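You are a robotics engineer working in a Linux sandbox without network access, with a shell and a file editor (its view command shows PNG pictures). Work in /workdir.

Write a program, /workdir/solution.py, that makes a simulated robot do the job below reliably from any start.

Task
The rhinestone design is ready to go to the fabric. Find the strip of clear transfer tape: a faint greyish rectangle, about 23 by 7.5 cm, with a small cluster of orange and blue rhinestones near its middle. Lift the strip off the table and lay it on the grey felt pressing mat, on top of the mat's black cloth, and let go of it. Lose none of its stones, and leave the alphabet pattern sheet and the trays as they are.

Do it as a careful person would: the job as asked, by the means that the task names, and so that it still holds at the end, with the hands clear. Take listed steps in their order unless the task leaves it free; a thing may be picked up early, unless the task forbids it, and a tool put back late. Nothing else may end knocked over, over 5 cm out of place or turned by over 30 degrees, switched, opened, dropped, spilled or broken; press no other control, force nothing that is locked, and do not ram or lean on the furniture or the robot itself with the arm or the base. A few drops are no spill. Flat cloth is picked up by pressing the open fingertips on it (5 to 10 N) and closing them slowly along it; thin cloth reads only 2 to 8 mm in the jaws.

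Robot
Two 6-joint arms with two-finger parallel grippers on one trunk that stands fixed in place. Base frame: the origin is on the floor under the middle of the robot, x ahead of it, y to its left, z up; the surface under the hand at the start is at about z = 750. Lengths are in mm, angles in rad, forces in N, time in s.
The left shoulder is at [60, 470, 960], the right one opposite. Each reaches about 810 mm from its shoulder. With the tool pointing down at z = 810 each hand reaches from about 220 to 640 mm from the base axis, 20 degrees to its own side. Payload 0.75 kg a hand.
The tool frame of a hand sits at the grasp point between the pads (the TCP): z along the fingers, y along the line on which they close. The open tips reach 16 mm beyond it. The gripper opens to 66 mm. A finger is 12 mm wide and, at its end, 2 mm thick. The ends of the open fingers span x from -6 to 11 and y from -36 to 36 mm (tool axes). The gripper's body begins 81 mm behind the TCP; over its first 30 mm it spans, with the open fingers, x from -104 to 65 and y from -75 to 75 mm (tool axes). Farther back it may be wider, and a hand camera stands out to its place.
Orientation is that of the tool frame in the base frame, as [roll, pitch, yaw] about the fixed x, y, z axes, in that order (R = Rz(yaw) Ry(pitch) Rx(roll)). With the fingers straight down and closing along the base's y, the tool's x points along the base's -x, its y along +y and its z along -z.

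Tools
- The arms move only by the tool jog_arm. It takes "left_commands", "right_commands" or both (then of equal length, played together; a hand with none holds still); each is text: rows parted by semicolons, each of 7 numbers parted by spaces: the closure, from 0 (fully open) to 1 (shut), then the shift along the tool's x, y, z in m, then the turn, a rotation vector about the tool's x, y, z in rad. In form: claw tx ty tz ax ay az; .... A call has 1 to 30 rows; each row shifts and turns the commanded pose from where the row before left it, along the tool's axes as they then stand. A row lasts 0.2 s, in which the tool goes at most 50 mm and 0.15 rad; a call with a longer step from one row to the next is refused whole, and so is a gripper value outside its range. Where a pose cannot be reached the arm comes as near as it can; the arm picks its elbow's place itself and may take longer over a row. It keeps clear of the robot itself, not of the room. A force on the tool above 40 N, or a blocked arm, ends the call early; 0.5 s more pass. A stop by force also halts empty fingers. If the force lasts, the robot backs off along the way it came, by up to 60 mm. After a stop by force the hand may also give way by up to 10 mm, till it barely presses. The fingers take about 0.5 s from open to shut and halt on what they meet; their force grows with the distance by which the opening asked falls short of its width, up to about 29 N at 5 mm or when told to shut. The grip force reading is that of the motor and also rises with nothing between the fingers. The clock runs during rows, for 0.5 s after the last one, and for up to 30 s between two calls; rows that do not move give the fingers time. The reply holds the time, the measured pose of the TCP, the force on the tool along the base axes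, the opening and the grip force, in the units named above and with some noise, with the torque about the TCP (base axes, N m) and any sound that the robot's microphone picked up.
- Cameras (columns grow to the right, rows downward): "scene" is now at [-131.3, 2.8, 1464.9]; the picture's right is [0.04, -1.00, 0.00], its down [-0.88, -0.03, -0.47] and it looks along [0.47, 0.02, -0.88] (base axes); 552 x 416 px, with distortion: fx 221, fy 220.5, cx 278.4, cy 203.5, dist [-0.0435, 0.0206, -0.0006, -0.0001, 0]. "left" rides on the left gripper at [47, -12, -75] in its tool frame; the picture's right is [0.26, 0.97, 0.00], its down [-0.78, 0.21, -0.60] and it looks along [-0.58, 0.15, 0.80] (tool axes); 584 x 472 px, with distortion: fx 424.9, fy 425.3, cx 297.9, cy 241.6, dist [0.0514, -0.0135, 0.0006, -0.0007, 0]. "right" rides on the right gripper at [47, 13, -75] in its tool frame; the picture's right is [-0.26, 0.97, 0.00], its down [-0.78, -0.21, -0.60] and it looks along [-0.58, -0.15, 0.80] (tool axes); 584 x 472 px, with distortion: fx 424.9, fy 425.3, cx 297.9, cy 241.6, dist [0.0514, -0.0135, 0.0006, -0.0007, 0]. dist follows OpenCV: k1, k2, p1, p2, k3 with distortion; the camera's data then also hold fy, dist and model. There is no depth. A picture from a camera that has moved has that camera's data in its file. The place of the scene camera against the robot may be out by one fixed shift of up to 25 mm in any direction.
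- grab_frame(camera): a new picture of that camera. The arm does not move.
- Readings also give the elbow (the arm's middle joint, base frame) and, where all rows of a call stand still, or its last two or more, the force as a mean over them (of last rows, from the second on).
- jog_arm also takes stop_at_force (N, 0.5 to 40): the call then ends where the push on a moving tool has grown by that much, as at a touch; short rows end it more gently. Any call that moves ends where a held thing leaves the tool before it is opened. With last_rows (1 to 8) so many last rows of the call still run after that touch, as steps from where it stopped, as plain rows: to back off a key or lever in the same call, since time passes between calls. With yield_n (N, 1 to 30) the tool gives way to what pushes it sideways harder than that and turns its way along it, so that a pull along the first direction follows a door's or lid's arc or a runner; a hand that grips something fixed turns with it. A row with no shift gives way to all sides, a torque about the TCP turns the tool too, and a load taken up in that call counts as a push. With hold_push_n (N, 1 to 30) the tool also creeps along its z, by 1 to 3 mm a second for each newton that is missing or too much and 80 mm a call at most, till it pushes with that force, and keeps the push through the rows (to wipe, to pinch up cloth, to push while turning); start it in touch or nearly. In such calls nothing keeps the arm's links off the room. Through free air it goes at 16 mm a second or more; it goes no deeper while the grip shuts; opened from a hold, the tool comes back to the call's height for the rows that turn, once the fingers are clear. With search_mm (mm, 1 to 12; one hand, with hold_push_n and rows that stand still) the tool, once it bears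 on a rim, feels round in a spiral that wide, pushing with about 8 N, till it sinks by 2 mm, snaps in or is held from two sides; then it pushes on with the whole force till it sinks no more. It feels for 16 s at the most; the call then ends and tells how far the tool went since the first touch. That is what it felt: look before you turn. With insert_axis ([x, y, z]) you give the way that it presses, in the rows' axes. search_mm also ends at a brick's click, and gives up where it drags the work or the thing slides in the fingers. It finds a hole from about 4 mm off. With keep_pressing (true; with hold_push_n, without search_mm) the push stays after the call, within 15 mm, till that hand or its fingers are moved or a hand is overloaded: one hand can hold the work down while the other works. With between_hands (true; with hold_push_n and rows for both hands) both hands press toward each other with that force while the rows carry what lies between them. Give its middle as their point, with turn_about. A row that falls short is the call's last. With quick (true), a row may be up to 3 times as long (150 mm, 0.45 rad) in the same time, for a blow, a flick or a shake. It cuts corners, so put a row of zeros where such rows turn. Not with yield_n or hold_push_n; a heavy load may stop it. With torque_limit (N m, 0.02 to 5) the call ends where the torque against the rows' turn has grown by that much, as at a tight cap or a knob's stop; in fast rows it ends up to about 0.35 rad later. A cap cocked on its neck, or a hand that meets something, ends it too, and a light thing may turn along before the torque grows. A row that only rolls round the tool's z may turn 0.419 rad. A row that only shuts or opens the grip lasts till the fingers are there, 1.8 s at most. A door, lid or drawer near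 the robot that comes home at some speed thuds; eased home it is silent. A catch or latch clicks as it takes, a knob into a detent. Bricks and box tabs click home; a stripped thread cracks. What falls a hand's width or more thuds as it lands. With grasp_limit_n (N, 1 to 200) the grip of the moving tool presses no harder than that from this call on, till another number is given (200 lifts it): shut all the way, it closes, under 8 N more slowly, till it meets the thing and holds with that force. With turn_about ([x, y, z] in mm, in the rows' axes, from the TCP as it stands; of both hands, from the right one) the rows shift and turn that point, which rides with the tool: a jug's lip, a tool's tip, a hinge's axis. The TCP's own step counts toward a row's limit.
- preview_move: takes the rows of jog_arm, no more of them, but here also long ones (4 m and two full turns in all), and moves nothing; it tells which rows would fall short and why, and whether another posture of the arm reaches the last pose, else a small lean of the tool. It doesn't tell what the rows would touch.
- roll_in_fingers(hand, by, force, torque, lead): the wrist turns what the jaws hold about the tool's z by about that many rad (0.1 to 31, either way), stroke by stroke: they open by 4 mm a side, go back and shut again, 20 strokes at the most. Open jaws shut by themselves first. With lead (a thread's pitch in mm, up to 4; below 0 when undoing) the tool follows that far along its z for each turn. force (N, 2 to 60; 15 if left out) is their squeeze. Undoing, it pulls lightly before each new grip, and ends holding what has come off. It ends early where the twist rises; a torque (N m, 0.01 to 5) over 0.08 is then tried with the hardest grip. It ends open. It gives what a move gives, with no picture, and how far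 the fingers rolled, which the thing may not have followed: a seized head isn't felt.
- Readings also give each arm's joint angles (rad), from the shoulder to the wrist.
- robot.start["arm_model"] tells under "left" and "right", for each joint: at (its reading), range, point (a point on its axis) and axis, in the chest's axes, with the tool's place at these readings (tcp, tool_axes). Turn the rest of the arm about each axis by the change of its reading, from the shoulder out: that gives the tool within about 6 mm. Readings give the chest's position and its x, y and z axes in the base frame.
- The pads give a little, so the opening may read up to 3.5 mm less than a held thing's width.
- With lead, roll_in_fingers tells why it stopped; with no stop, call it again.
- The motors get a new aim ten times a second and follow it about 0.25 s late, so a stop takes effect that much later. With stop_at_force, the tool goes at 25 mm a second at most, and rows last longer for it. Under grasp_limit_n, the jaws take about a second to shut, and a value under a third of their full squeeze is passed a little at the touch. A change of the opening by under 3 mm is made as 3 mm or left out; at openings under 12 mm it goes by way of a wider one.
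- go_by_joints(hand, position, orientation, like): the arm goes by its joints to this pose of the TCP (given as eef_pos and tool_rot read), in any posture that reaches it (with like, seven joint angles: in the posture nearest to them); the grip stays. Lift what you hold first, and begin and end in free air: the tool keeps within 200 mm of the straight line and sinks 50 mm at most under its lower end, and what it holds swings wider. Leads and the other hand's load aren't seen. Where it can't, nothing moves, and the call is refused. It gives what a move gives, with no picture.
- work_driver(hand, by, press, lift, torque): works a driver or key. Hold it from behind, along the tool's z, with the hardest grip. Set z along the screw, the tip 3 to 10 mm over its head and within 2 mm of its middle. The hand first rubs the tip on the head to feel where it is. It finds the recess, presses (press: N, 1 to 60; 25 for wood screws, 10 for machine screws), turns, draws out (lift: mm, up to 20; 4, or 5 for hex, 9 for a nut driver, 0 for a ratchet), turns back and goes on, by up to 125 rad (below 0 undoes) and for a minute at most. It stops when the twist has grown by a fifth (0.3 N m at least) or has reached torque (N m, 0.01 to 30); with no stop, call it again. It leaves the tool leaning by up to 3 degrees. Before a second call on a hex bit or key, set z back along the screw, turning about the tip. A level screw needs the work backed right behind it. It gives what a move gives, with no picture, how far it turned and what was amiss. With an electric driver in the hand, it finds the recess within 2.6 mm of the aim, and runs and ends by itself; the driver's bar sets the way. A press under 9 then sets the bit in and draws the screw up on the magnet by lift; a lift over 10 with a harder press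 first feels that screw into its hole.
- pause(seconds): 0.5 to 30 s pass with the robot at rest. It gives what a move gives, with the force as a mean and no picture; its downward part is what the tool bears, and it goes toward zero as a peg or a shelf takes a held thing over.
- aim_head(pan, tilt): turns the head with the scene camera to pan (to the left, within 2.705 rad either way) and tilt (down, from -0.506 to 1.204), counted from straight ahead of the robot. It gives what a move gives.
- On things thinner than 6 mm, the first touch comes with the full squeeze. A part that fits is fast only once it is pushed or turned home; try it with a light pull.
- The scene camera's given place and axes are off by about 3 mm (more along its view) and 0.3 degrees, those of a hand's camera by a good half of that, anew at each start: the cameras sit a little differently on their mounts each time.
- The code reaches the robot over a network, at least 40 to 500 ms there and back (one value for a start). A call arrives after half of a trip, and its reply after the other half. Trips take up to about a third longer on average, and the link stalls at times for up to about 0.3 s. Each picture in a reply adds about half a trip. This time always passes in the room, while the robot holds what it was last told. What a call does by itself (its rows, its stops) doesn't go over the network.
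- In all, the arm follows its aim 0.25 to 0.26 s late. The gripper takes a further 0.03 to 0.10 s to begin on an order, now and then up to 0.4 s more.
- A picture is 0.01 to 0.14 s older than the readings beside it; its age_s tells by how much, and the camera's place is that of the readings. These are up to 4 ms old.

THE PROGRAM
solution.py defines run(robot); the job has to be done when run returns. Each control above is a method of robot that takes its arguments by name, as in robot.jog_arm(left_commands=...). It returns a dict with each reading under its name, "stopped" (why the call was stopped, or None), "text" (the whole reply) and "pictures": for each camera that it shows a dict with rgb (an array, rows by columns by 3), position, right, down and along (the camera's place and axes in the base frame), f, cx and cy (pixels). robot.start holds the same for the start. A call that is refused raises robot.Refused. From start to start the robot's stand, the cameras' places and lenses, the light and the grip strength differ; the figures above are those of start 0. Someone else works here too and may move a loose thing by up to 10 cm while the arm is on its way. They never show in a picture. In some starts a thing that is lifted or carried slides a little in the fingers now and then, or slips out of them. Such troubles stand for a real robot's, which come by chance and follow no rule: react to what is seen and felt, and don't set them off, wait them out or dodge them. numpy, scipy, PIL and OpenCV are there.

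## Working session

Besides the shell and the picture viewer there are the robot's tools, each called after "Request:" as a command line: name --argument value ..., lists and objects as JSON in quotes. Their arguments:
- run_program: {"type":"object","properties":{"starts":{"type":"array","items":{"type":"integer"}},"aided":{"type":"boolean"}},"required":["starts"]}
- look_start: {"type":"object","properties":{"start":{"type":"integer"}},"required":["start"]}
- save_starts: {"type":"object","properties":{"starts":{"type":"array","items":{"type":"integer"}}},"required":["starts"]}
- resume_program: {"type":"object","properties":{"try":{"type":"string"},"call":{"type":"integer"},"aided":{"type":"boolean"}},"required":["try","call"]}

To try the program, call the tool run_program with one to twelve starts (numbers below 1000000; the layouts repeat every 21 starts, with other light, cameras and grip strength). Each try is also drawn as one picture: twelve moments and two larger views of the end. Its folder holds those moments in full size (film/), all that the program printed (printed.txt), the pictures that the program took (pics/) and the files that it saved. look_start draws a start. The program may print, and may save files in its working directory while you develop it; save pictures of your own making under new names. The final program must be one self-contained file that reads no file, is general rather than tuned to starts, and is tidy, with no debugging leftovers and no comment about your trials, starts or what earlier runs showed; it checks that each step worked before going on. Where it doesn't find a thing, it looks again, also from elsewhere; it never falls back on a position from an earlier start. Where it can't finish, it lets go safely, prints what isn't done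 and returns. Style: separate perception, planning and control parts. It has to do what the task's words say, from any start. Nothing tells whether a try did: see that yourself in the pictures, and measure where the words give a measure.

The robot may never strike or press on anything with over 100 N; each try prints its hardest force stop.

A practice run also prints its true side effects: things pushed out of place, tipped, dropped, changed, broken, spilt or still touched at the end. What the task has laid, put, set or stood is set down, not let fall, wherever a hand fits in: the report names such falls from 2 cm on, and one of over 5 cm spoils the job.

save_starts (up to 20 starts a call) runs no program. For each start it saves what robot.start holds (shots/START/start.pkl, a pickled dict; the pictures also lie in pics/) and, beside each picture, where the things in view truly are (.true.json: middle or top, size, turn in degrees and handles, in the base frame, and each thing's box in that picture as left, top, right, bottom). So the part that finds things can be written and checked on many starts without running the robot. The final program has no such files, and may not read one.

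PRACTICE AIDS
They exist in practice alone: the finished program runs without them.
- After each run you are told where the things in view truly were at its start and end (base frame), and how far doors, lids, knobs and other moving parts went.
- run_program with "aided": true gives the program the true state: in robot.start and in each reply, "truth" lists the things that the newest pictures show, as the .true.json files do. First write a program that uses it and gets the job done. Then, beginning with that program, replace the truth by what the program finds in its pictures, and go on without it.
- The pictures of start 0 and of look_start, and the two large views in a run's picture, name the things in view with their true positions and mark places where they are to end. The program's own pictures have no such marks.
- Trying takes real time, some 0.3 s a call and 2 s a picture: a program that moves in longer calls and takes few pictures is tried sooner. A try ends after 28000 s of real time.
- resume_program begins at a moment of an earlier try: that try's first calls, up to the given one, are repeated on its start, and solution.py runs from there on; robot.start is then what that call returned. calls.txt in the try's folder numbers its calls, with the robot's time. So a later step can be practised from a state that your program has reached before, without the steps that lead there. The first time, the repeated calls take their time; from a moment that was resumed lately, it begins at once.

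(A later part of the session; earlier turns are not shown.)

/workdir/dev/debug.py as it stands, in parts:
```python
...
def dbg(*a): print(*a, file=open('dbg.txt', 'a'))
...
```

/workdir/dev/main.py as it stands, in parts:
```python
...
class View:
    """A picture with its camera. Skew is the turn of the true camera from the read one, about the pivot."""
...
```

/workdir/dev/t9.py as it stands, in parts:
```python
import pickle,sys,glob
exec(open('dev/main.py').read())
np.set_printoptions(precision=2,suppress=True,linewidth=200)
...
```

Request:
run_program --starts '[100,101,102,103,104,105,106,107,108,109,110,111]' --aided true

```text
start 100: the program ran to its end; ended at 67 s after 46 calls; force stops 0; side effects: none; picture: runs/011_start100/film.png
truly, at the start (base frame, mm): transfer tape middle [480.0, -73.0, 750.0], its own corners [[582.0, -132.0, 750.0], [427.0, 33.0, 750.0], [378.0, -14.0, 750.0], [532.0, -179.0, 750.0]], 100% lying open; pressing mat top [371.0, 194.0, 762.0], turned -135.0 degrees; black patch middle [370.0, 193.0, 762.0], its own corners [[385.0, 343.0, 762.0], [224.0, 152.0, 762.0], [355.0, 43.0, 762.0], [515.0, 234.0, 762.0]], 100% lying open; pressing mat middle [371.0, 194.0, 756.0], turned -135.0 degrees; tray of orange stones middle [572.0, 446.0, 755.0], turned 135.0 degrees; tray of green stones middle [678.0, 340.0, 755.0], turned 135.0 degrees; pattern sheet middle [636.0, 28.0, 750.0], its own corners [[814.0, -11.0, 750.0], [614.0, 209.0, 750.0], [459.0, 67.0, 750.0], [659.0, -152.0, 750.0]], 100% lying open
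truly, at the end (base frame, mm): transfer tape middle [361.0, 202.0, 767.0], its own corners [[299.0, 103.0, 763.0], [459.0, 259.0, 763.0], [426.0, 293.0, 765.0], [254.0, 154.0, 763.0]], 96% lying open; pressing mat top [371.0, 194.0, 762.0], turned -135.0 degrees; tray of orange stones middle [572.0, 446.0, 755.0], turned 135.0 degrees; black patch middle [370.0, 193.0, 762.0], its own corners [[385.0, 343.0, 762.0], [224.0, 152.0, 762.0], [355.0, 43.0, 762.0], [515.0, 234.0, 762.0]], 100% lying open; pressing mat middle [371.0, 194.0, 756.0], turned -135.0 degrees; tray of green stones middle [678.0, 340.0, 755.0], turned 135.0 degrees; roll of transfer tape middle [651.0, -389.0, 784.0], turned 135.0 degrees; tray of purple stones middle [784.0, 234.0, 755.0], turned 135.0 degrees
truly, parts that move: tweezer leg turns from 0 (shut) to 4 (open) degrees: -0 at the start, -0 to -0 on the way, -0 at the end

start 101: the program ran to its end; ended at 102 s after 59 calls; force stops 0; side effects: none; picture: runs/011_start101/film.png
truly, at the start (base frame, mm): transfer tape middle [445.0, -38.0, 750.0], its own corners [[547.0, -96.0, 750.0], [392.0, 68.0, 750.0], [342.0, 21.0, 750.0], [497.0, -143.0, 750.0]], 100% lying open; pressing mat top [336.0, 230.0, 762.0], turned -135.0 degrees; black patch middle [334.0, 228.0, 762.0], its own corners [[350.0, 379.0, 762.0], [189.0, 187.0, 762.0], [319.0, 78.0, 762.0], [480.0, 270.0, 762.0]], 100% lying open; pressing mat middle [336.0, 230.0, 756.0], turned -135.0 degrees; tray of orange stones middle [537.0, 481.0, 755.0], turned 135.0 degrees; tray of green stones middle [643.0, 375.0, 755.0], turned 135.0 degrees; pattern sheet middle [601.0, 64.0, 750.0], its own corners [[779.0, 25.0, 750.0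], [578.0, 244.0, 750.0], [423.0, 102.0, 750.0], [624.0, -117.0, 750.0]], 100% lying open; tray of purple stones middle [749.0, 269.0, 755.0], turned 135.0 degrees; roll of transfer tape middle [615.0, -354.0, 784.0], turned 135.0 degrees
truly, at the end (base frame, mm): transfer tape middle [329.0, 228.0, 766.0], its own corners [[274.0, 125.0, 763.0], [426.0, 289.0, 763.0], [392.0, 323.0, 763.0], [226.0, 173.0, 763.0]], 95% lying open; pressing mat top [336.0, 230.0, 762.0], turned -135.0 degrees; tray of orange stones middle [537.0, 481.0, 755.0], turned 135.0 degrees; black patch middle [334.0, 228.0, 762.0], its own corners [[350.0, 379.0, 762.0], [189.0, 187.0, 762.0], [319.0, 78.0, 762.0], [480.0, 270.0, 762.0]], 100% lying open; pressing mat middle [336.0, 230.0, 756.0], turned -135.0 degrees; tray of green stones middle [643.0, 375.0, 755.0], turned 135.0 degrees; roll of transfer tape middle [615.0, -354.0, 784.0], turned 135.0 degrees; pot lid middle [658.0, -420.0, 772.0], turned 135.0 degrees; red stone pot middle [658.0, -420.0, 761.0], turned 135.0 degrees; tray of purple stones middle [749.0, 269.0, 755.0], turned 135.0 degrees
truly, parts that move: tweezer leg turns from 0 (shut) to 4 (open) degrees: -0 at the start, -0 to -0 on the way, -0 at the end

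start 102: the program ran to its end; ended at 56 s after 35 calls; force stops 0; side effects: none; picture: runs/011_start102/film.png
truly, at the start (base frame, mm): transfer tape middle [480.0, -73.0, 750.0], its own corners [[582.0, -132.0, 750.0], [427.0, 33.0, 750.0], [378.0, -14.0, 750.0], [532.0, -179.0, 750.0]], 100% lying open; pressing mat top [371.0, 194.0, 762.0], turned -135.0 degrees; black patch middle [370.0, 193.0, 762.0], its own corners [[385.0, 343.0, 762.0], [224.0, 152.0, 762.0], [355.0, 43.0, 762.0], [515.0, 234.0, 762.0]], 100% lying open; pressing mat middle [371.0, 194.0, 756.0], turned -135.0 degrees; pattern sheet middle [636.0, 28.0, 750.0], its own corners [[814.0, -11.0, 750.0], [614.0, 209.0, 750.0], [459.0, 67.0, 750.0], [659.0, -152.0, 750.0]], 100% lying open; tray of orange stones middle [572.0, 446.0, 755.0], turned 135.0 degrees; roll of transfer tape middle [651.0, -389.0, 784.0], turned 135.0 degrees; tray of green stones middle [678.0, 340.0, 755.0], turned 135.0 degrees; pink sorting tray middle [738.0, -317.0, 755.0], turned -130.0 degrees
truly, at the end (base frame, mm): transfer tape middle [360.0, 199.0, 766.0], its own corners [[311.0, 93.0, 763.0], [451.0, 261.0, 763.0], [415.0, 299.0, 763.0], [260.0, 138.0, 763.0]], 97% lying open; pressing mat top [371.0, 195.0, 762.0], turned -135.0 degrees; tray of orange stones middle [572.0, 446.0, 755.0], turned 135.0 degrees; black patch middle [369.0, 194.0, 762.0], its own corners [[384.0, 344.0, 762.0], [224.0, 152.0, 762.0], [355.0, 43.0, 762.0], [515.0, 235.0, 762.0]], 100% lying open; pressing mat middle [371.0, 195.0, 756.0], turned -135.0 degrees; tray of green stones middle [678.0, 340.0, 755.0], turned 135.0 degrees; roll of transfer tape middle [651.0, -389.0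, 784.0], turned 135.0 degrees; tray of purple stones middle [784.0, 234.0, 755.0], turned 135.0 degrees
truly, parts that move: tweezer leg turns from 0 (shut) to 4 (open) degrees: -0 at the start, -0 to -0 on the way, -0 at the end

start 103: the program ran to its end; ended at 72 s after 48 calls; force stops 0; side effects: none; picture: runs/011_start103/film.png
truly, at the start (base frame, mm): transfer tape middle [445.0, -38.0, 750.0], its own corners [[547.0, -96.0, 750.0], [392.0, 68.0, 750.0], [342.0, 21.0, 750.0], [497.0, -143.0, 750.0]], 100% lying open; pressing mat top [336.0, 230.0, 762.0], turned -135.0 degrees; tray of orange stones middle [537.0, 481.0, 755.0], turned 135.0 degrees; black patch middle [334.0, 228.0, 762.0], its own corners [[350.0, 379.0, 762.0], [189.0, 187.0, 762.0], [319.0, 78.0, 762.0], [480.0, 270.0, 762.0]], 100% lying open; pressing mat middle [336.0, 230.0, 756.0], turned -135.0 degrees; tray of green stones middle [643.0, 375.0, 755.0], turned 135.0 degrees; pattern sheet middle [601.0, 64.0, 750.0], its own corners [[779.0, 25.0, 750.0], [578.0, 244.0, 750.0], [423.0, 102.0, 750.0], [624.0, -117.0, 750.0]], 100% lying open; tray of purple stones middle [749.0, 269.0, 755.0], turned 135.0 degrees
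truly, at the end (base frame, mm): transfer tape middle [327.0, 228.0, 766.0], its own corners [[295.0, 115.0, 763.0], [407.0, 307.0, 773.0], [366.0, 337.0, 770.0], [238.0, 153.0, 763.0]], 97% lying open; pressing mat top [335.0, 231.0, 762.0], turned -135.0 degrees; tray of orange stones middle [537.0, 481.0, 755.0], turned 135.0 degrees; black patch middle [334.0, 229.0, 762.0], its own corners [[348.0, 380.0, 762.0], [189.0, 187.0, 762.0], [319.0, 79.0, 762.0], [479.0, 271.0, 762.0]], 100% lying open; pressing mat middle [335.0, 231.0, 756.0], turned -135.0 degrees; tray of green stones middle [643.0, 375.0, 755.0], turned 135.0 degrees; roll of transfer tape middle [615.0, -354.0, 784.0], turned 135.0 degrees; pot lid middle [658.0, -420.0, 772.0], turned 135.0 degrees; red stone pot middle [658.0, -420.0, 761.0], turned 135.0 degrees
truly, parts that move: tweezer leg turns from 0 (shut) to 4 (open) degrees: -0 at the start, -0 to -0 on the way, -0 at the end

start 104: the program crashed; ended at 96 s after 57 calls; force stops 0; side effects: none; picture: runs/011_start104/film.png
truly, at the start (base frame, mm): transfer tape middle [445.0, -38.0, 750.0], its own corners [[547.0, -96.0, 750.0], [392.0, 68.0, 750.0], [342.0, 21.0, 750.0], [497.0, -143.0, 750.0]], 100% lying open; pressing mat top [336.0, 230.0, 762.0], turned -135.0 degrees; black patch middle [334.0, 228.0, 762.0], its own corners [[350.0, 379.0, 762.0], [189.0, 187.0, 762.0], [319.0, 78.0, 762.0], [480.0, 270.0, 762.0]], 100% lying open; pressing mat middle [336.0, 230.0, 756.0], turned -135.0 degrees; tray of orange stones middle [537.0, 481.0, 755.0], turned 135.0 degrees; tray of green stones middle [643.0, 375.0, 755.0], turned 135.0 degrees; pattern sheet middle [601.0, 64.0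, 750.0], its own corners [[779.0, 25.0, 750.0], [578.0, 244.0, 750.0], [423.0, 102.0, 750.0], [624.0, -117.0, 750.0]], 100% lying open
truly, at the end (base frame, mm): transfer tape middle [429.0, -24.0, 752.0], its own corners [[528.0, -86.0, 750.0], [376.0, 80.0, 751.0], [332.0, 41.0, 752.0], [477.0, -131.0, 750.0]], 100% lying open; pressing mat top [336.0, 230.0, 762.0], turned -135.0 degrees; rhinestone middle [444.0, -17.0, 751.0], turned -158.0 degrees; rhinestone middle [446.0, -15.0, 751.0], turned 15.0 degrees; rhinestone middle [449.0, -13.0, 751.0], turned -28.0 degrees; rhinestone middle [452.0, -18.0, 751.0], turned -138.0 degrees; rhinestone middle [455.0, -15.0, 751.0], turned -50.0 degrees; rhinestone middle [454.0, -24.0, 751.0], turned -12.0 degrees; rhinestone middle [460.0, -20.0, 751.0], turned -38.0 degrees; black patch middle [334.0, 228.0, 762.0], its own corners [[350.0, 379.0, 762.0], [189.0, 187.0, 762.0], [319.0, 78.0, 762.0], [480.0, 270.0, 762.0]], 100% lying open; pressing mat middle [336.0, 230.0, 756.0], turned -135.0 degrees; pattern sheet middle [601.0, 64.0, 750.0], its own corners [[779.0, 25.0, 750.0], [578.0, 244.0, 750.0], [423.0, 102.0, 750.0], [624.0, -117.0, 750.0]], 100% lying open; roll of transfer tape middle [615.0, -354.0, 784.0], turned 135.0 degrees; pot lid middle [658.0, -420.0, 772.0], turned 135.0 degrees; tweezer leg middle [778.0, -74.0, 754.0], turned to -0.0 degrees (shut 0.0, open 4.0); red stone pot middle [658.0, -420.0, 761.0], turned 135.0 degrees
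truly, parts that move: tweezer leg turns from 0 (shut) to 4 (open) degrees: -0 at the start, -0 to -0 on the way, -0 at the end
Traceback (most recent call last):
  File "solution.py", line 772, in run
    try: _run(spy)
         ~~~~^^^^^
  File "solution.py", line 726, in run
    Job(robot).run()
    ~~~~~~~~~~~~~~^^
  File "solution.py", line 617, in run
    raise Unfinished("the strip does not lie on the cloth")
<run_path>.Unfinished: the strip does not lie on the cloth

start 105: the program ran to its end; ended at 51 s after 33 calls; force stops 0; side effects: none; picture: runs/011_start105/film.png
truly, at the start (base frame, mm): transfer tape middle [515.0, -38.0, 750.0], its own corners [[617.0, -96.0, 750.0], [463.0, 68.0, 750.0], [413.0, 21.0, 750.0], [568.0, -143.0, 750.0]], 100% lying open; pressing mat top [407.0, 230.0, 762.0], turned -135.0 degrees; black patch middle [405.0, 228.0, 762.0], its own corners [[420.0, 379.0, 762.0], [260.0, 187.0, 762.0], [390.0, 78.0, 762.0], [551.0, 270.0, 762.0]], 100% lying open; pressing mat middle [407.0, 230.0, 756.0], turned -135.0 degrees; tray of orange stones middle [608.0, 481.0, 755.0], turned 135.0 degrees; tray of green stones middle [714.0, 375.0, 755.0], turned 135.0 degrees; pattern sheet middle [672.0, 64.0, 750.0], its own corners [[849.0, 25.0, 750.0], [649.0, 244.0, 750.0], [494.0, 102.0, 750.0], [694.0, -117.0, 750.0]], 100% lying open
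truly, at the end (base frame, mm): transfer tape middle [395.0, 235.0, 767.0], its own corners [[338.0, 133.0, 763.0], [493.0, 294.0, 769.0], [457.0, 333.0, 769.0], [291.0, 182.0, 763.0]], 96% lying open; pressing mat top [407.0, 230.0, 762.0], turned -135.0 degrees; tray of orange stones middle [608.0, 481.0, 755.0], turned 135.0 degrees; black patch middle [405.0, 228.0, 762.0], its own corners [[420.0, 379.0, 762.0], [260.0, 187.0, 762.0], [390.0, 78.0, 762.0], [551.0, 270.0, 762.0]], 100% lying open; pressing mat middle [407.0, 230.0, 756.0], turned -135.0 degrees; tray of green stones middle [714.0, 375.0, 755.0], turned 135.0 degrees; roll of transfer tape middle [686.0, -354.0, 784.0], turned 135.0 degrees; tray of purple stones middle [820.0, 269.0, 755.0], turned 135.0 degrees
truly, parts that move: tweezer leg turns from 0 (shut) to 4 (open) degrees: -0 at the start, -0 to -0 on the way, -0 at the end

start 106: the program ran to its end; ended at 63 s after 35 calls; force stops 0; side effects: none; picture: runs/011_start106/film.png
truly, at the start (base frame, mm): transfer tape middle [480.0, -73.0, 750.0], its own corners [[582.0, -132.0, 750.0], [427.0, 33.0, 750.0], [378.0, -14.0, 750.0], [532.0, -179.0, 750.0]], 100% lying open; pressing mat top [371.0, 194.0, 762.0], turned -135.0 degrees; black patch middle [370.0, 193.0, 762.0], its own corners [[385.0, 343.0, 762.0], [224.0, 152.0, 762.0], [355.0, 43.0, 762.0], [515.0, 234.0, 762.0]], 100% lying open; pressing mat middle [371.0, 194.0, 756.0], turned -135.0 degrees; tray of orange stones middle [572.0, 446.0, 755.0], turned 135.0 degrees; tray of green stones middle [678.0, 340.0, 755.0], turned 135.0 degrees; pattern sheet middle [636.0, 28.0, 750.0], its own corners [[814.0, -11.0, 750.0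], [614.0, 209.0, 750.0], [459.0, 67.0, 750.0], [659.0, -152.0, 750.0]], 100% lying open; tray of purple stones middle [784.0, 234.0, 755.0], turned 135.0 degrees
truly, at the end (base frame, mm): transfer tape middle [353.0, 200.0, 765.0], its own corners [[298.0, 96.0, 763.0], [452.0, 261.0, 763.0], [413.0, 300.0, 763.0], [250.0, 145.0, 763.0]], 100% lying open; pressing mat top [370.0, 195.0, 762.0], turned -135.0 degrees; tray of orange stones middle [572.0, 446.0, 755.0], turned 135.0 degrees; black patch middle [369.0, 194.0, 762.0], its own corners [[383.0, 345.0, 762.0], [224.0, 152.0, 762.0], [355.0, 44.0, 762.0], [514.0, 236.0, 762.0]], 100% lying open; pressing mat middle [370.0, 195.0, 756.0], turned -135.0 degrees; tray of green stones middle [678.0, 340.0, 755.0], turned 135.0 degrees; roll of transfer tape middle [651.0, -389.0, 784.0], turned 135.0 degrees; tray of purple stones middle [784.0, 234.0, 755.0], turned 135.0 degrees
truly, parts that move: tweezer leg turns from 0 (shut) to 4 (open) degrees: -0 at the start, -0 to -0 on the way, -0 at the end

start 107: the program crashed; ended at 108 s after 64 calls; force stops 0; side effects: none; picture: runs/011_start107/film.png
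truly, at the start (base frame, mm): transfer tape middle [445.0, -38.0, 750.0], its own corners [[547.0, -96.0, 750.0], [392.0, 68.0, 750.0], [342.0, 21.0, 750.0], [497.0, -143.0, 750.0]], 100% lying open; pressing mat top [336.0, 230.0, 762.0], turned -135.0 degrees; black patch middle [334.0, 228.0, 762.0], its own corners [[350.0, 379.0, 762.0], [189.0, 187.0, 762.0], [319.0, 78.0, 762.0], [480.0, 270.0, 762.0]], 100% lying open; pressing mat middle [336.0, 230.0, 756.0], turned -135.0 degrees; tray of orange stones middle [537.0, 481.0, 755.0], turned 135.0 degrees; pattern sheet middle [601.0, 64.0, 750.0], its own corners [[779.0, 25.0, 750.0], [578.0, 244.0, 750.0], [423.0, 102.0, 750.0], [624.0, -117.0, 750.0]], 100% lying open; tray of green stones middle [643.0, 375.0, 755.0], turned 135.0 degrees; tray of purple stones middle [749.0, 269.0, 755.0], turned 135.0 degrees; tray of blue stones middle [749.0, 156.0, 755.0], turned 135.0 degrees
truly, at the end (base frame, mm): transfer tape middle [455.0, 6.0, 752.0], its own corners [[559.0, -47.0, 750.0], [394.0, 105.0, 757.0], [356.0, 55.0, 757.0], [512.0, -96.0, 750.0]], 100% lying open; pressing mat top [336.0, 230.0, 762.0], turned -135.0 degrees; rhinestone middle [469.0, 15.0, 753.0], turned -153.0 degrees; rhinestone middle [472.0, 17.0, 753.0], turned 20.0 degrees; rhinestone middle [474.0, 19.0, 753.0], turned -23.0 degrees; rhinestone middle [477.0, 14.0, 752.0], turned -133.0 degrees; rhinestone middle [481.0, 18.0, 752.0], turned -45.0 degrees; rhinestone middle [480.0, 12.0, 752.0], turned -1.0 degrees; rhinestone middle [478.0, 6.0, 751.0], turned -46.0 degrees; rhinestone middle [481.0, 9.0, 751.0], turned -7.0 degrees; rhinestone middle [483.0, 16.0, 752.0], turned -20.0 degrees; rhinestone middle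 [483.0, 11.0, 751.0], turned 40.0 degrees; rhinestone middle [486.0, 13.0, 751.0], turned -33.0 degrees; black patch middle [334.0, 228.0, 762.0], its own corners [[350.0, 379.0, 762.0], [189.0, 187.0, 762.0], [319.0, 78.0, 762.0], [480.0, 270.0, 762.0]], 100% lying open; pressing mat middle [336.0, 230.0, 756.0], turned -135.0 degrees; pattern sheet middle [601.0, 64.0, 750.0], its own corners [[779.0, 25.0, 750.0], [578.0, 244.0, 750.0], [423.0, 102.0, 750.0], [624.0, -117.0, 750.0]], 100% lying open
truly, parts that move: tweezer leg turns from 0 (shut) to 4 (open) degrees: -0 at the start, -0 to -0 on the way, -0 at the end
Traceback (most recent call last):
  File "solution.py", line 772, in run
    try: _run(spy)
         ~~~~^^^^^
  File "solution.py", line 726, in run
    Job(robot).run()
    ~~~~~~~~~~~~~~^^
  File "solution.py", line 617, in run
    raise Unfinished("the strip does not lie on the cloth")
<run_path>.Unfinished: the strip does not lie on the cloth

start 108: the program ran to its end; ended at 63 s after 34 calls; force stops 0; side effects: none; picture: runs/011_start108/film.png
truly, at the start (base frame, mm): transfer tape middle [515.0, -38.0, 750.0], its own corners [[617.0, -96.0, 750.0], [463.0, 68.0, 750.0], [413.0, 21.0, 750.0], [568.0, -143.0, 750.0]], 100% lying open; pressing mat top [407.0, 230.0, 762.0], turned -135.0 degrees; black patch middle [405.0, 228.0, 762.0], its own corners [[420.0, 379.0, 762.0], [260.0, 187.0, 762.0], [390.0, 78.0, 762.0], [551.0, 270.0, 762.0]], 100% lying open; pressing mat middle [407.0, 230.0, 756.0], turned -135.0 degrees; tray of orange stones middle [608.0, 481.0, 755.0], turned 135.0 degrees; tray of green stones middle [714.0, 375.0, 755.0], turned 135.0 degrees; pattern sheet middle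 [672.0, 64.0, 750.0], its own corners [[849.0, 25.0, 750.0], [649.0, 244.0, 750.0], [494.0, 102.0, 750.0], [694.0, -117.0, 750.0]], 100% lying open; tray of purple stones middle [820.0, 269.0, 755.0], turned 135.0 degrees
truly, at the end (base frame, mm): transfer tape middle [399.0, 232.0, 765.0], its own corners [[341.0, 130.0, 763.0], [498.0, 290.0, 765.0], [462.0, 328.0, 766.0], [294.0, 179.0, 763.0]], 99% lying open; pressing mat top [407.0, 230.0, 762.0], turned -135.0 degrees; tray of orange stones middle [608.0, 481.0, 755.0], turned 135.0 degrees; black patch middle [405.0, 228.0, 762.0], its own corners [[420.0, 379.0, 762.0], [260.0, 187.0, 762.0], [390.0, 78.0, 762.0], [551.0, 270.0, 762.0]], 100% lying open; pressing mat middle [407.0, 230.0, 756.0], turned -135.0 degrees; tray of green stones middle [714.0, 375.0, 755.0], turned 135.0 degrees; roll of transfer tape middle [686.0, -354.0, 784.0], turned 135.0 degrees; tray of purple stones middle [820.0, 269.0, 755.0], turned 135.0 degrees
truly, parts that move: tweezer leg turns from 0 (shut) to 4 (open) degrees: -0 at the start, -0 to -0 on the way, -0 at the end

start 109: the program ran to its end; ended at 60 s after 37 calls; force stops 0; side effects: none; picture: runs/011_start109/film.png
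truly, at the start (base frame, mm): transfer tape middle [480.0, -73.0, 750.0], its own corners [[582.0, -132.0, 750.0], [427.0, 33.0, 750.0], [378.0, -14.0, 750.0], [532.0, -179.0, 750.0]], 100% lying open; pressing mat top [371.0, 194.0, 762.0], turned -135.0 degrees; black patch middle [370.0, 193.0, 762.0], its own corners [[385.0, 343.0, 762.0], [224.0, 152.0, 762.0], [355.0, 43.0, 762.0], [515.0, 234.0, 762.0]], 100% lying open; pressing mat middle [371.0, 194.0, 756.0], turned -135.0 degrees; tray of orange stones middle [572.0, 446.0, 755.0], turned 135.0 degrees; tray of green stones middle [678.0, 340.0, 755.0], turned 135.0 degrees; pattern sheet middle [636.0, 28.0, 750.0], its own corners [[814.0, -11.0, 750.0], [614.0, 209.0, 750.0], [459.0, 67.0, 750.0], [659.0, -152.0, 750.0]], 100% lying open; roll of transfer tape middle [651.0, -389.0, 784.0], turned 135.0 degrees; tray of purple stones middle [784.0, 234.0, 755.0], turned 135.0 degrees; pink sorting tray middle [738.0, -317.0, 755.0], turned -130.0 degrees
truly, at the end (base frame, mm): transfer tape middle [360.0, 199.0, 766.0], its own corners [[311.0, 93.0, 763.0], [450.0, 260.0, 763.0], [418.0, 297.0, 767.0], [260.0, 138.0, 763.0]], 96% lying open; pressing mat top [371.0, 194.0, 762.0], turned -135.0 degrees; tray of orange stones middle [572.0, 446.0, 755.0], turned 135.0 degrees; black patch middle [370.0, 193.0, 762.0], its own corners [[385.0, 344.0, 762.0], [224.0, 152.0, 762.0], [355.0, 43.0, 762.0], [515.0, 235.0, 762.0]], 100% lying open; pressing mat middle [371.0, 194.0, 756.0], turned -135.0 degrees; tray of green stones middle [678.0, 340.0, 755.0], turned 135.0 degrees; roll of transfer tape middle [651.0, -389.0, 784.0], turned 135.0 degrees; tray of purple stones middle [784.0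, 234.0, 755.0], turned 135.0 degrees
truly, parts that move: tweezer leg turns from 0 (shut) to 4 (open) degrees: -0 at the start, -0 to -0 on the way, -0 at the end

start 110: the program ran to its end; ended at 61 s after 33 calls; force stops 0; side effects: none; picture: runs/011_start110/film.png
truly, at the start (base frame, mm): transfer tape middle [445.0, -38.0, 750.0], its own corners [[547.0, -96.0, 750.0], [392.0, 68.0, 750.0], [342.0, 21.0, 750.0], [497.0, -143.0, 750.0]], 100% lying open; pressing mat top [336.0, 230.0, 762.0], turned -135.0 degrees; black patch middle [334.0, 228.0, 762.0], its own corners [[350.0, 379.0, 762.0], [189.0, 187.0, 762.0], [319.0, 78.0, 762.0], [480.0, 270.0, 762.0]], 100% lying open; pressing mat middle [336.0, 230.0, 756.0], turned -135.0 degrees; tray of orange stones middle [537.0, 481.0, 755.0], turned 135.0 degrees; tray of green stones middle [643.0, 375.0, 755.0], turned 135.0 degrees; pattern sheet middle [601.0, 64.0, 750.0], its own corners [[779.0, 25.0, 750.0], [578.0, 244.0, 750.0], [423.0, 102.0, 750.0], [624.0, -117.0, 750.0]], 100% lying open; tray of purple stones middle [749.0, 269.0, 755.0], turned 135.0 degrees
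truly, at the end (base frame, mm): transfer tape middle [336.0, 232.0, 766.0], its own corners [[290.0, 125.0, 763.0], [424.0, 304.0, 768.0], [388.0, 335.0, 763.0], [238.0, 168.0, 763.0]], 97% lying open; pressing mat top [336.0, 230.0, 762.0], turned -135.0 degrees; tray of orange stones middle [537.0, 481.0, 755.0], turned 135.0 degrees; black patch middle [334.0, 228.0, 762.0], its own corners [[350.0, 379.0, 762.0], [189.0, 187.0, 762.0], [319.0, 78.0, 762.0], [480.0, 270.0, 762.0]], 100% lying open; pressing mat middle [336.0, 230.0, 756.0], turned -135.0 degrees; tray of green stones middle [643.0, 375.0, 755.0], turned 135.0 degrees; roll of transfer tape middle [615.0, -354.0, 784.0], turned 135.0 degrees; pot lid middle [658.0, -420.0, 772.0], turned 135.0 degrees; red stone pot middle [658.0, -420.0, 761.0], turned 135.0 degrees; tray of purple stones middle [749.0, 269.0, 755.0], turned 135.0 degrees
truly, parts that move: tweezer leg turns from 0 (shut) to 4 (open) degrees: -0 at the start, -0 to -0 on the way, -0 at the end

start 111: the program ran to its end; ended at 84 s after 50 calls; force stops 0; side effects: none; picture: runs/011_start111/film.png
truly, at the start (base frame, mm): transfer tape middle [515.0, -38.0, 750.0], its own corners [[617.0, -96.0, 750.0], [463.0, 68.0, 750.0], [413.0, 21.0, 750.0], [568.0, -143.0, 750.0]], 100% lying open; pressing mat top [407.0, 230.0, 762.0], turned -135.0 degrees; black patch middle [405.0, 228.0, 762.0], its own corners [[420.0, 379.0, 762.0], [260.0, 187.0, 762.0], [390.0, 78.0, 762.0], [551.0, 270.0, 762.0]], 100% lying open; pressing mat middle [407.0, 230.0, 756.0], turned -135.0 degrees; tray of orange stones middle [608.0, 481.0, 755.0], turned 135.0 degrees; tray of green stones middle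 [714.0, 375.0, 755.0], turned 135.0 degrees; pattern sheet middle [672.0, 64.0, 750.0], its own corners [[849.0, 25.0, 750.0], [649.0, 244.0, 750.0], [494.0, 102.0, 750.0], [694.0, -117.0, 750.0]], 100% lying open
truly, at the end (base frame, mm): transfer tape middle [396.0, 226.0, 766.0], its own corners [[348.0, 119.0, 763.0], [488.0, 294.0, 764.0], [449.0, 330.0, 764.0], [297.0, 164.0, 763.0]], 99% lying open; pressing mat top [407.0, 230.0, 762.0], turned -135.0 degrees; tray of orange stones middle [608.0, 481.0, 755.0], turned 135.0 degrees; black patch middle [405.0, 228.0, 762.0], its own corners [[420.0, 379.0, 762.0], [260.0, 187.0, 762.0], [390.0, 78.0, 762.0], [551.0, 270.0, 762.0]], 100% lying open; pressing mat middle [407.0, 230.0, 756.0], turned -135.0 degrees; tray of green stones middle [714.0, 375.0, 755.0], turned 135.0 degrees; roll of transfer tape middle [686.0, -354.0, 784.0], turned 135.0 degrees; tray of purple stones middle [820.0, 269.0, 755.0], turned 135.0 degrees
truly, parts that move: tweezer leg turns from 0 (shut) to 4 (open) degrees: -0 at the start, -0 to -0 on the way, -0 at the end
```

```bash
cd /workdir; cat > dev/rep.py <<'EOF'
import sys,re,glob
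for d in sys.argv[1:]:
    L=open(d+'/dbg.txt').read().split('\n'); ev=[]; prev=None; top=None
    for i,l in enumerate(L):
        m=re.match(r'\[(\d+) (\w+) (\w*)\](?: t=(\S+) p=\[(.*?)\] rot=\[(.*?)\].*gap=(\S+) gf=(\S+) stop=(.*))?',l)
        if l.strip().startswith('tape c'): top=re.search(r'top (\S+) open (\S+)',l).groups()
        if 'SOUND' in l: ev.append(l.strip())
        if not m or not m.group(4): continue
        n,_,who,t,p,rot,gap,gf,stop=m.groups(); gap=float(gap); z=float(p.split()[2])
        if stop!='None': ev.append(f'STOP#{n} {who} z={z} {stop[:70]}')
        if prev is not None and who=='pinch' and gap<5 and prev>5: ev.append(f'pinch#{n} z={z} gap={gap} gf={gf}')
        if prev is not None and who in('lift','lay') and gap<0.6 and prev>=0.6: ev.append(f'LOST#{n} {who} z={z}')
        prev=gap
    ins=[l for l in L if 'inspect' in l and '*' in l]
    print(d.split('_start')[-1],'; '.join(ev),'| end top/open',top)
EOF
python3 dev/rep.py runs/011_start1*; grep -h 'inspect' runs/011_start1*/dbg.txt | grep '\*' | sed 's/array//g;s/np.float64//g' | cut -c1-200
```

```text
100 pinch#15 z=767.0 gap=0.0 gf=23.1; pinch#28 z=767.0 gap=1.3 gf=28.8 | end top/open ('782.0', '0.96')
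101 pinch#15 z=766.1 gap=0.0 gf=25.7; pinch#28 z=766.4 gap=0.0 gf=25.0; pinch#41 z=765.8 gap=1.4 gf=33.3 | end top/open ('780.0', '0.95')
102 pinch#15 z=767.0 gap=1.6 gf=12.0 | end top/open ('779.0', '0.97')
103 pinch#15 z=773.3 gap=0.0 gf=23.5; pinch#29 z=773.5 gap=1.3 gf=32.4 | end top/open ('778.0', '0.97')
104 pinch#15 z=767.7 gap=0.0 gf=17.2; pinch#28 z=768.0 gap=0.0 gf=17.2; pinch#41 z=768.0 gap=0.0 gf=16.7; pinch#54 z=768.1 gap=0.0 gf=17.2 | end top/open ('762.0', '1.0')
105 pinch#15 z=767.5 gap=1.4 gf=23.1 | end top/open ('787.0', '0.96')
106 pinch#15 z=767.4 gap=1.3 gf=18.1 | end top/open ('778.0', '1.0')
107 pinch#15 z=767.8 gap=0.0 gf=4.5; pinch#28 z=767.8 gap=0.0 gf=21.5; pinch#61 z=767.3 gap=0.0 gf=20.6 | end top/open ('760.0', '1.0')
108 pinch#15 z=766.7 gap=1.6 gf=10.6 | end top/open ('776.0', '0.99')
109 pinch#17 z=766.2 gap=1.4 gf=26.0 | end top/open ('779.0', '0.96')
110 pinch#15 z=768.1 gap=1.8 gf=3.2 | end top/open ('778.0', '0.97')
111 pinch#19 z=772.4 gap=0.0 gf=17.3; pinch#32 z=772.7 gap=1.6 gf=21.7 | end top/open ('778.0', '0.99')
   * inspect [362.5 173.5 762. ] off [  3.3 -13.8] (([357.2, 199.5, 762. ]), 40, 223, ([0.6, 0.5, 0.6, 0.8]), (-8.481248769885))
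   * inspect [337.  203.5 762. ] off [ 5.7 -3.9] (([330.5, 230. , 762. ]), 44, 224, ([0.7, 0.8, 0.7, 0.5]), (-5.7613000631455265))
   * inspect [368.5 172.  762. ] off [  2.1 -10.9] (([358.5, 196.1, 762. ]), 48, 227, ([0.8, 0.8, 0.8, 0. ]), (-5.300540065678447))
   * inspect [334. 193. 762.] off [ 5.3 -2.4] (([321.7, 214.2, 762. ]), 57, 227, ([0.6, 0.8, 0.8, 0. ]), (2.632612602741446))
   * inspect [395.5 208.  762. ] off [  6.5 -13.7] (([393.3, 236.2, 762. ]), 42, 227, ([0.6, 0. , 0.8, 0.8]), (-7.1979106420410375))
   * inspect [358. 175. 762.] off [  7.8 -18.4] (([351.1, 198.4, 762. ]), 44, 227, ([0.7, 0.8, 0.7, 0. ]), (1.9514281594193505))
   * inspect [398.5 205.  762. ] off [ 4.1 -9. ] (([395.7, 231.2, 762. ]), 43, 230, ([0.6, 0.8, 0.6, 0.5]), (-5.81620651556797))
   * inspect [367.  170.5 762. ] off [ 2.2 -9.9] (([354.8, 192.3, 762. ]), 46, 227, ([0.5, 0.5, 0.7, 0. ]), (-0.1198867122445364))
   * inspect [344.5 205.  762. ] off [-4.9 -0.3] (([337.7, 232.1, 762. ]), 49, 215, ([0.5, 1. , 0.8, 1. ]), (-12.30086093181042))
   * inspect [403.  194.5 762. ] off [ 9.3 -5.2] (([394.4, 218.8, 762. ]), 48, 227, ([0.8, 0.8, 0.8, 0. ]), (-0.035497860697532246))
```

```bash
cd /workdir; grep -v find_cloth runs/011_start107/dbg.txt | sed 's/rot=.*gap/gap/; s/corners.*//; s/ stop=None//' | awk '{ if ($1=="tape") {if ($0!=p) print; p=$0} else print}' | cut -c1-170 | sed -n 8,120p
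```

```text
[5 grab locate_cloth] left []
[6 jog_ locate_strip] t=15.5 p=[323.3  42.6 941.2] gap=66.1 gf=0.1
[7 grab locate_strip] left []
   * find_strip c [446.6 -43.8 750. ] yaw 133.3 size 226 68 skew [-2.   3.5  4.7] sup [0.4 0.5 1.  1. ] stones [473.9 -39.6 750. ]
[8 prev pinch]  []
[9 jog_ pinch] t=18.6 p=[386.6  17.4 860.6] gap=66.1 gf=0.1
[10 jog_ pinch] t=20.1 p=[388.1  16.9 816. ] gap=66.1 gf=0.0
[11 grab pinch] left []
[12 jog_ pinch] t=22.2 p=[383.9  17.6 789.1] gap=13.4 gf=0.1
[13 jog_ pinch] t=23.6 p=[383.2  16.3 777.5] gap=13.4 gf=0.1
[14 jog_ pinch] t=26.4 p=[384.6  13.4 768. ] gap=13.4 gf=0.0
      tape c [447. -40. 750.] top 750.0 open 1.0 
[15 jog_ pinch] t=33.2 p=[385.3  12.9 767.8] gap=0.0 gf=4.5
      tape c [444. -42. 751.] top 757.0 open 1.0 
[16 jog_ release] t=35.1 p=[384.5  12.4 768. ] gap=29.4 gf=0.0
      tape c [451. -34. 751.] top 760.0 open 1.0 
[17 jog_ release] t=37.0 p=[381.2  19.8 849.1] gap=30.0 gf=0.1
      tape c [444. -26. 751.] top 758.0 open 1.0 
[18 jog_ release] t=38.3 p=[384.6  13.1 881.8] gap=30.0 gf=0.1
[19 jog_ locate_strip] t=39.8 p=[323.4  33.8 939.3] gap=66.1 gf=0.0
[20 grab locate_strip] left []
   * find_strip c [448.4 -32.1 750. ] yaw 132.4 size 221 68 skew [-1.6  3.2  4.7] sup [0.9 0.5 0.9 1. ] stones [473.6 -26.4 750. ]
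[21 prev pinch]  []
[22 jog_ pinch] t=42.9 p=[390.8  24.7 881.8] gap=66.1 gf=0.1
[23 jog_ pinch] t=44.7 p=[391.4  29.7 815.6] gap=66.1 gf=0.1
[24 grab pinch] left []
[25 jog_ pinch] t=46.9 p=[388.4  26.7 790.2] gap=14.3 gf=0.0
[26 jog_ pinch] t=48.3 p=[385.7  25.1 777.8] gap=14.3 gf=0.1
[27 jog_ pinch] t=51.1 p=[386.5  23.2 767.7] gap=14.3 gf=0.1
      tape c [445. -28. 751.] top 761.0 open 1.0 
[28 jog_ pinch] t=53.7 p=[386.8  22.3 767.8] gap=0.0 gf=21.5
      tape c [449. -25. 752.] top 758.0 open 1.0 
[29 jog_ release] t=55.5 p=[386.4  21.6 767.7] gap=29.4 gf=0.1
      tape c [458. -17. 752.] top 760.0 open 1.0 
[30 jog_ release] t=57.5 p=[382.6  29.6 846.3] gap=29.7 gf=0.0
      tape c [452.  -7. 752.] top 759.0 open 1.0 
[31 jog_ release] t=58.7 p=[387.2  22.9 883.8] gap=29.7 gf=0.1
[32 jog_ locate_strip] t=60.1 p=[324.7  49.  940.4] gap=65.8 gf=0.1
[33 grab locate_strip] left []
   * find_strip (None, None)
[34 jog_ locate_strip] t=62.4 p=[266.7  16.9 997.4] gap=65.8 gf=0.0
[35 grab locate_strip] left []
   * find_strip (None, None)
[36 jog_ locate_strip] t=64.8 p=[373.   84.9 998.3] gap=65.8 gf=0.1
[37 grab locate_strip] left []
   * find_strip c [499.5 -28.9 750. ] yaw 135.0 size 245 90 skew [-5.8 -2.1  4.7] sup [1.  0.3 1.  0.8] stones [514.6 -23.9 750. ]
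[38 prev pinch]  []
[39 jog_ pinch] t=69.2 p=[431.7  37.9 870.2] gap=65.8 gf=0.0
[40 jog_ pinch] t=70.8 p=[436.6  34.9 820.5] gap=65.8 gf=0.0
[41 grab pinch] left []
[42 jog_ release] t=72.9 p=[432.7  40.2 851.1] gap=65.8 gf=0.0
[43 jog_ release] t=74.1 p=[437.4  34.9 882.1] gap=65.8 gf=0.2
[44 jog_ locate_strip] t=75.6 p=[372.4  46.  940.3] gap=65.8 gf=0.0
[45 grab locate_strip] left []
   * find_strip c [481.8 -33.3 750. ] yaw 136.2 size 227 72 skew [-5.7 -0.5  4.7] sup [0.3 0.  0.8 0.8] stones [499.7 -18.5 750. ]
[46 jog_ locate_strip] t=77.5 p=[352.5  39.4 944.6] gap=65.8 gf=0.0
[47 grab locate_strip] left []
   * find_strip (None, None)
[48 jog_ locate_strip] t=79.5 p=[266.1  16.8 993.6] gap=65.8 gf=0.0
[49 grab locate_strip] left []
   * find_strip (None, None)
[50 jog_ locate_strip] t=81.9 p=[ 372.6   87.3 1005.2] gap=65.8 gf=0.0
[51 grab locate_strip] left []
   * find_strip c [497.4 -41.2 750. ] yaw 135.9 size 227 70 skew [-5.9 -2.   4.7] sup [0.  0.  0.9 1. ] stones [515.  -24.8 750. ]
[52 jog_ locate_strip] t=84.5 p=[369.6  34.6 945.8] gap=65.8 gf=0.0
[53 grab locate_strip] left []
   * find_strip c [465.6 -18.  750. ] yaw 136.7 size 226 68 skew [-3.1  1.2  4.7] sup [0.7 0.5 0.9 1. ] stones [490.2  -8.7 750. ]
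[54 prev pinch]  []
[55 jog_ pinch] t=87.2 p=[400.2  38.7 836.8] gap=65.8 gf=0.1
[56 jog_ pinch] t=88.5 p=[403.3  41.  821.3] gap=65.8 gf=0.1
[57 grab pinch] left []
[58 jog_ pinch] t=90.6 p=[400.5  34.4 808.3] gap=14.0 gf=0.1
[59 jog_ pinch] t=92.9 p=[393.8  37.7 774.5] gap=14.0 gf=0.0
      tape c [452.  -7. 752.] top 758.0 open 1.0 
[60 jog_ pinch] t=95.8 p=[395.2  35.5 767.3] gap=14.0 gf=0.1
      tape c [454.  -9. 751.] top 759.0 open 1.0 
[61 jog_ pinch] t=102.7 p=[395.9  34.7 767.3] gap=0.0 gf=20.6
      tape c [455. -10. 752.] top 760.0 open 0.99 
[62 jog_ release] t=104.5 p=[395.3  33.1 767.6] gap=29.1 gf=0.2
      tape c [462.  -4. 752.] top 759.0 open 0.99 
[63 jog_ release] t=106.6 p=[390.5  41.9 848.7] gap=29.4 gf=0.0
      tape c [455.   6. 752.] top 760.0 open 1.0 
[64 jog_ release] t=107.8 p=[396.3  32.7 881.9] gap=29.4 gf=0.0
```

```bash
cd /workdir; cat > dev/show.py <<'EOF'
import pickle,sys
exec(open('dev/main.py').read())
np.set_printoptions(precision=1,suppress=True,linewidth=200)
ims=[]
for a in sys.argv[1:]:
    d,ns=a.split(':'); log=pickle.load(open(f'runs/{d}/log.pkl','rb'))
    for n in ns.split(','):
        tag,rep,last=[x for x in log if x[0].split()[0]==n][0]
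        cam=list(rep['pictures'])[0]; v=View(rep['pictures'][cam])
        s=cv2.GaussianBlur(v.shade,(0,0),1.0); hp=s-cv2.GaussianBlur(s,(0,0),8)
        im=np.clip(v.rgb[...,::-1]*0.6+30+np.clip(hp,-.04,.04)[...,None]*1200,0,255).astype(np.uint8)
        im=cv2.resize(im,(584,472)); cv2.putText(im,d[-3:]+' '+tag,(5,20),0,0.6,(0,255,255),2); ims.append(im)
cols=min(len(ims),3 if len(ims)<=6 else 4)
while len(ims)%cols: ims.append(np.zeros_like(ims[0]))
im=np.vstack([np.hstack(ims[i:i+cols]) for i in range(0,len(ims),cols)]); f=min(1,1500/im.shape[1])
cv2.imwrite('v.png',cv2.resize(im,None,fx=f,fy=f,interpolation=cv2.INTER_AREA))
EOF
python3 dev/show.py 011_start107:7,20,33,35,37,53
python3 - <<'EOF'
import re,glob,numpy as np
np.set_printoptions(precision=1,suppress=True)
for d in sorted(glob.glob('/workdir/runs/011_*')):
    L=open(d+'/dbg.txt').read().split('\n'); p=None; out=[]
    for i,l in enumerate(L):
        m=re.search(r' p=\[(.*?)\]',l)
        if m: p=np.array(m.group(1).split(),float)
        if '* find' in l and 'skew' in l and p is not None and ' left' in L[i-1]:
            sk=np.array(re.search(r'skew \[(.*?)\]',l).group(1).split(),float); a=np.arctan2(p[1]-470,p[0]-60); c,s=np.cos(-a),np.sin(-a)
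            out.append(('C' if 'cloth' in l else 'S')+str(np.array([c*sk[0]-s*sk[1],s*sk[0]+c*sk[1]]))+(re.search(r'sup \[.*?\]',l).group(0)[3:] if len(out)==1 else ''))
    print(d[-3:],*out[:4])
EOF
```

```text
100 C[-4.  -0.2] S[-3.4  0.2] [0.9 1.  1.  1. ] S[-3.1  0.1] C[-4.  -0.2]
101 C[-5.1 -0.1] S[-4.5  0.4] [0.9 1.  1.  1. ] S[-4.4  0.5] S[-3.9  0.7]
102 C[ 0.8 -2.3] S[ 1.  -2.4] [0.9 1.  1.  1. ] C[ 0.8 -2.2]
103 C[4.1 3. ] S[3.8 3.4] [0.9 1.  1.  1. ] S[3.8 4.4] C[3.8 3.3]
104 C[-1.3  0.2] S[-0.9 -0.1] [0.9 1.  1.  1. ] S[-0.6  0.5] S[-0.9  0. ]
105 C[-2.7  0.8] S[-2.7  0.3] [0.9 1.  1.  1. ] C[-2.7  0.7]
106 C[-1.2 -0.6] S[-0.8 -0.4] [0.9 1.  1.  1. ] C[-1.2 -0.6]
107 C[-4.7  0.4] S[-4.   0.1] [0.4 0.5 1.  1. ] S[-3.6  0.3] S[-2.  -5.8]
108 C[ 0.1 -0.9] S[ 0.  -1.6] [0.9 1.  1.  1. ] C[ 0.2 -0.9]
109 C[-0.4 -1.7] S[ 0.2 -2.1] [0.5 1.  1.  1. ] S[-0.3 -1.9] C[-0.4 -1.8]
110 C[-2.9 -0.2] S[-2.3 -0.6] [0.9 1.  1.  1. ] C[-2.8 -0.2]
111 C[3.1 1.5] S[3.6 1.7] [0.9 1.  1.  1. ] S[3.7 1.9] S[3.6 2.6]
```

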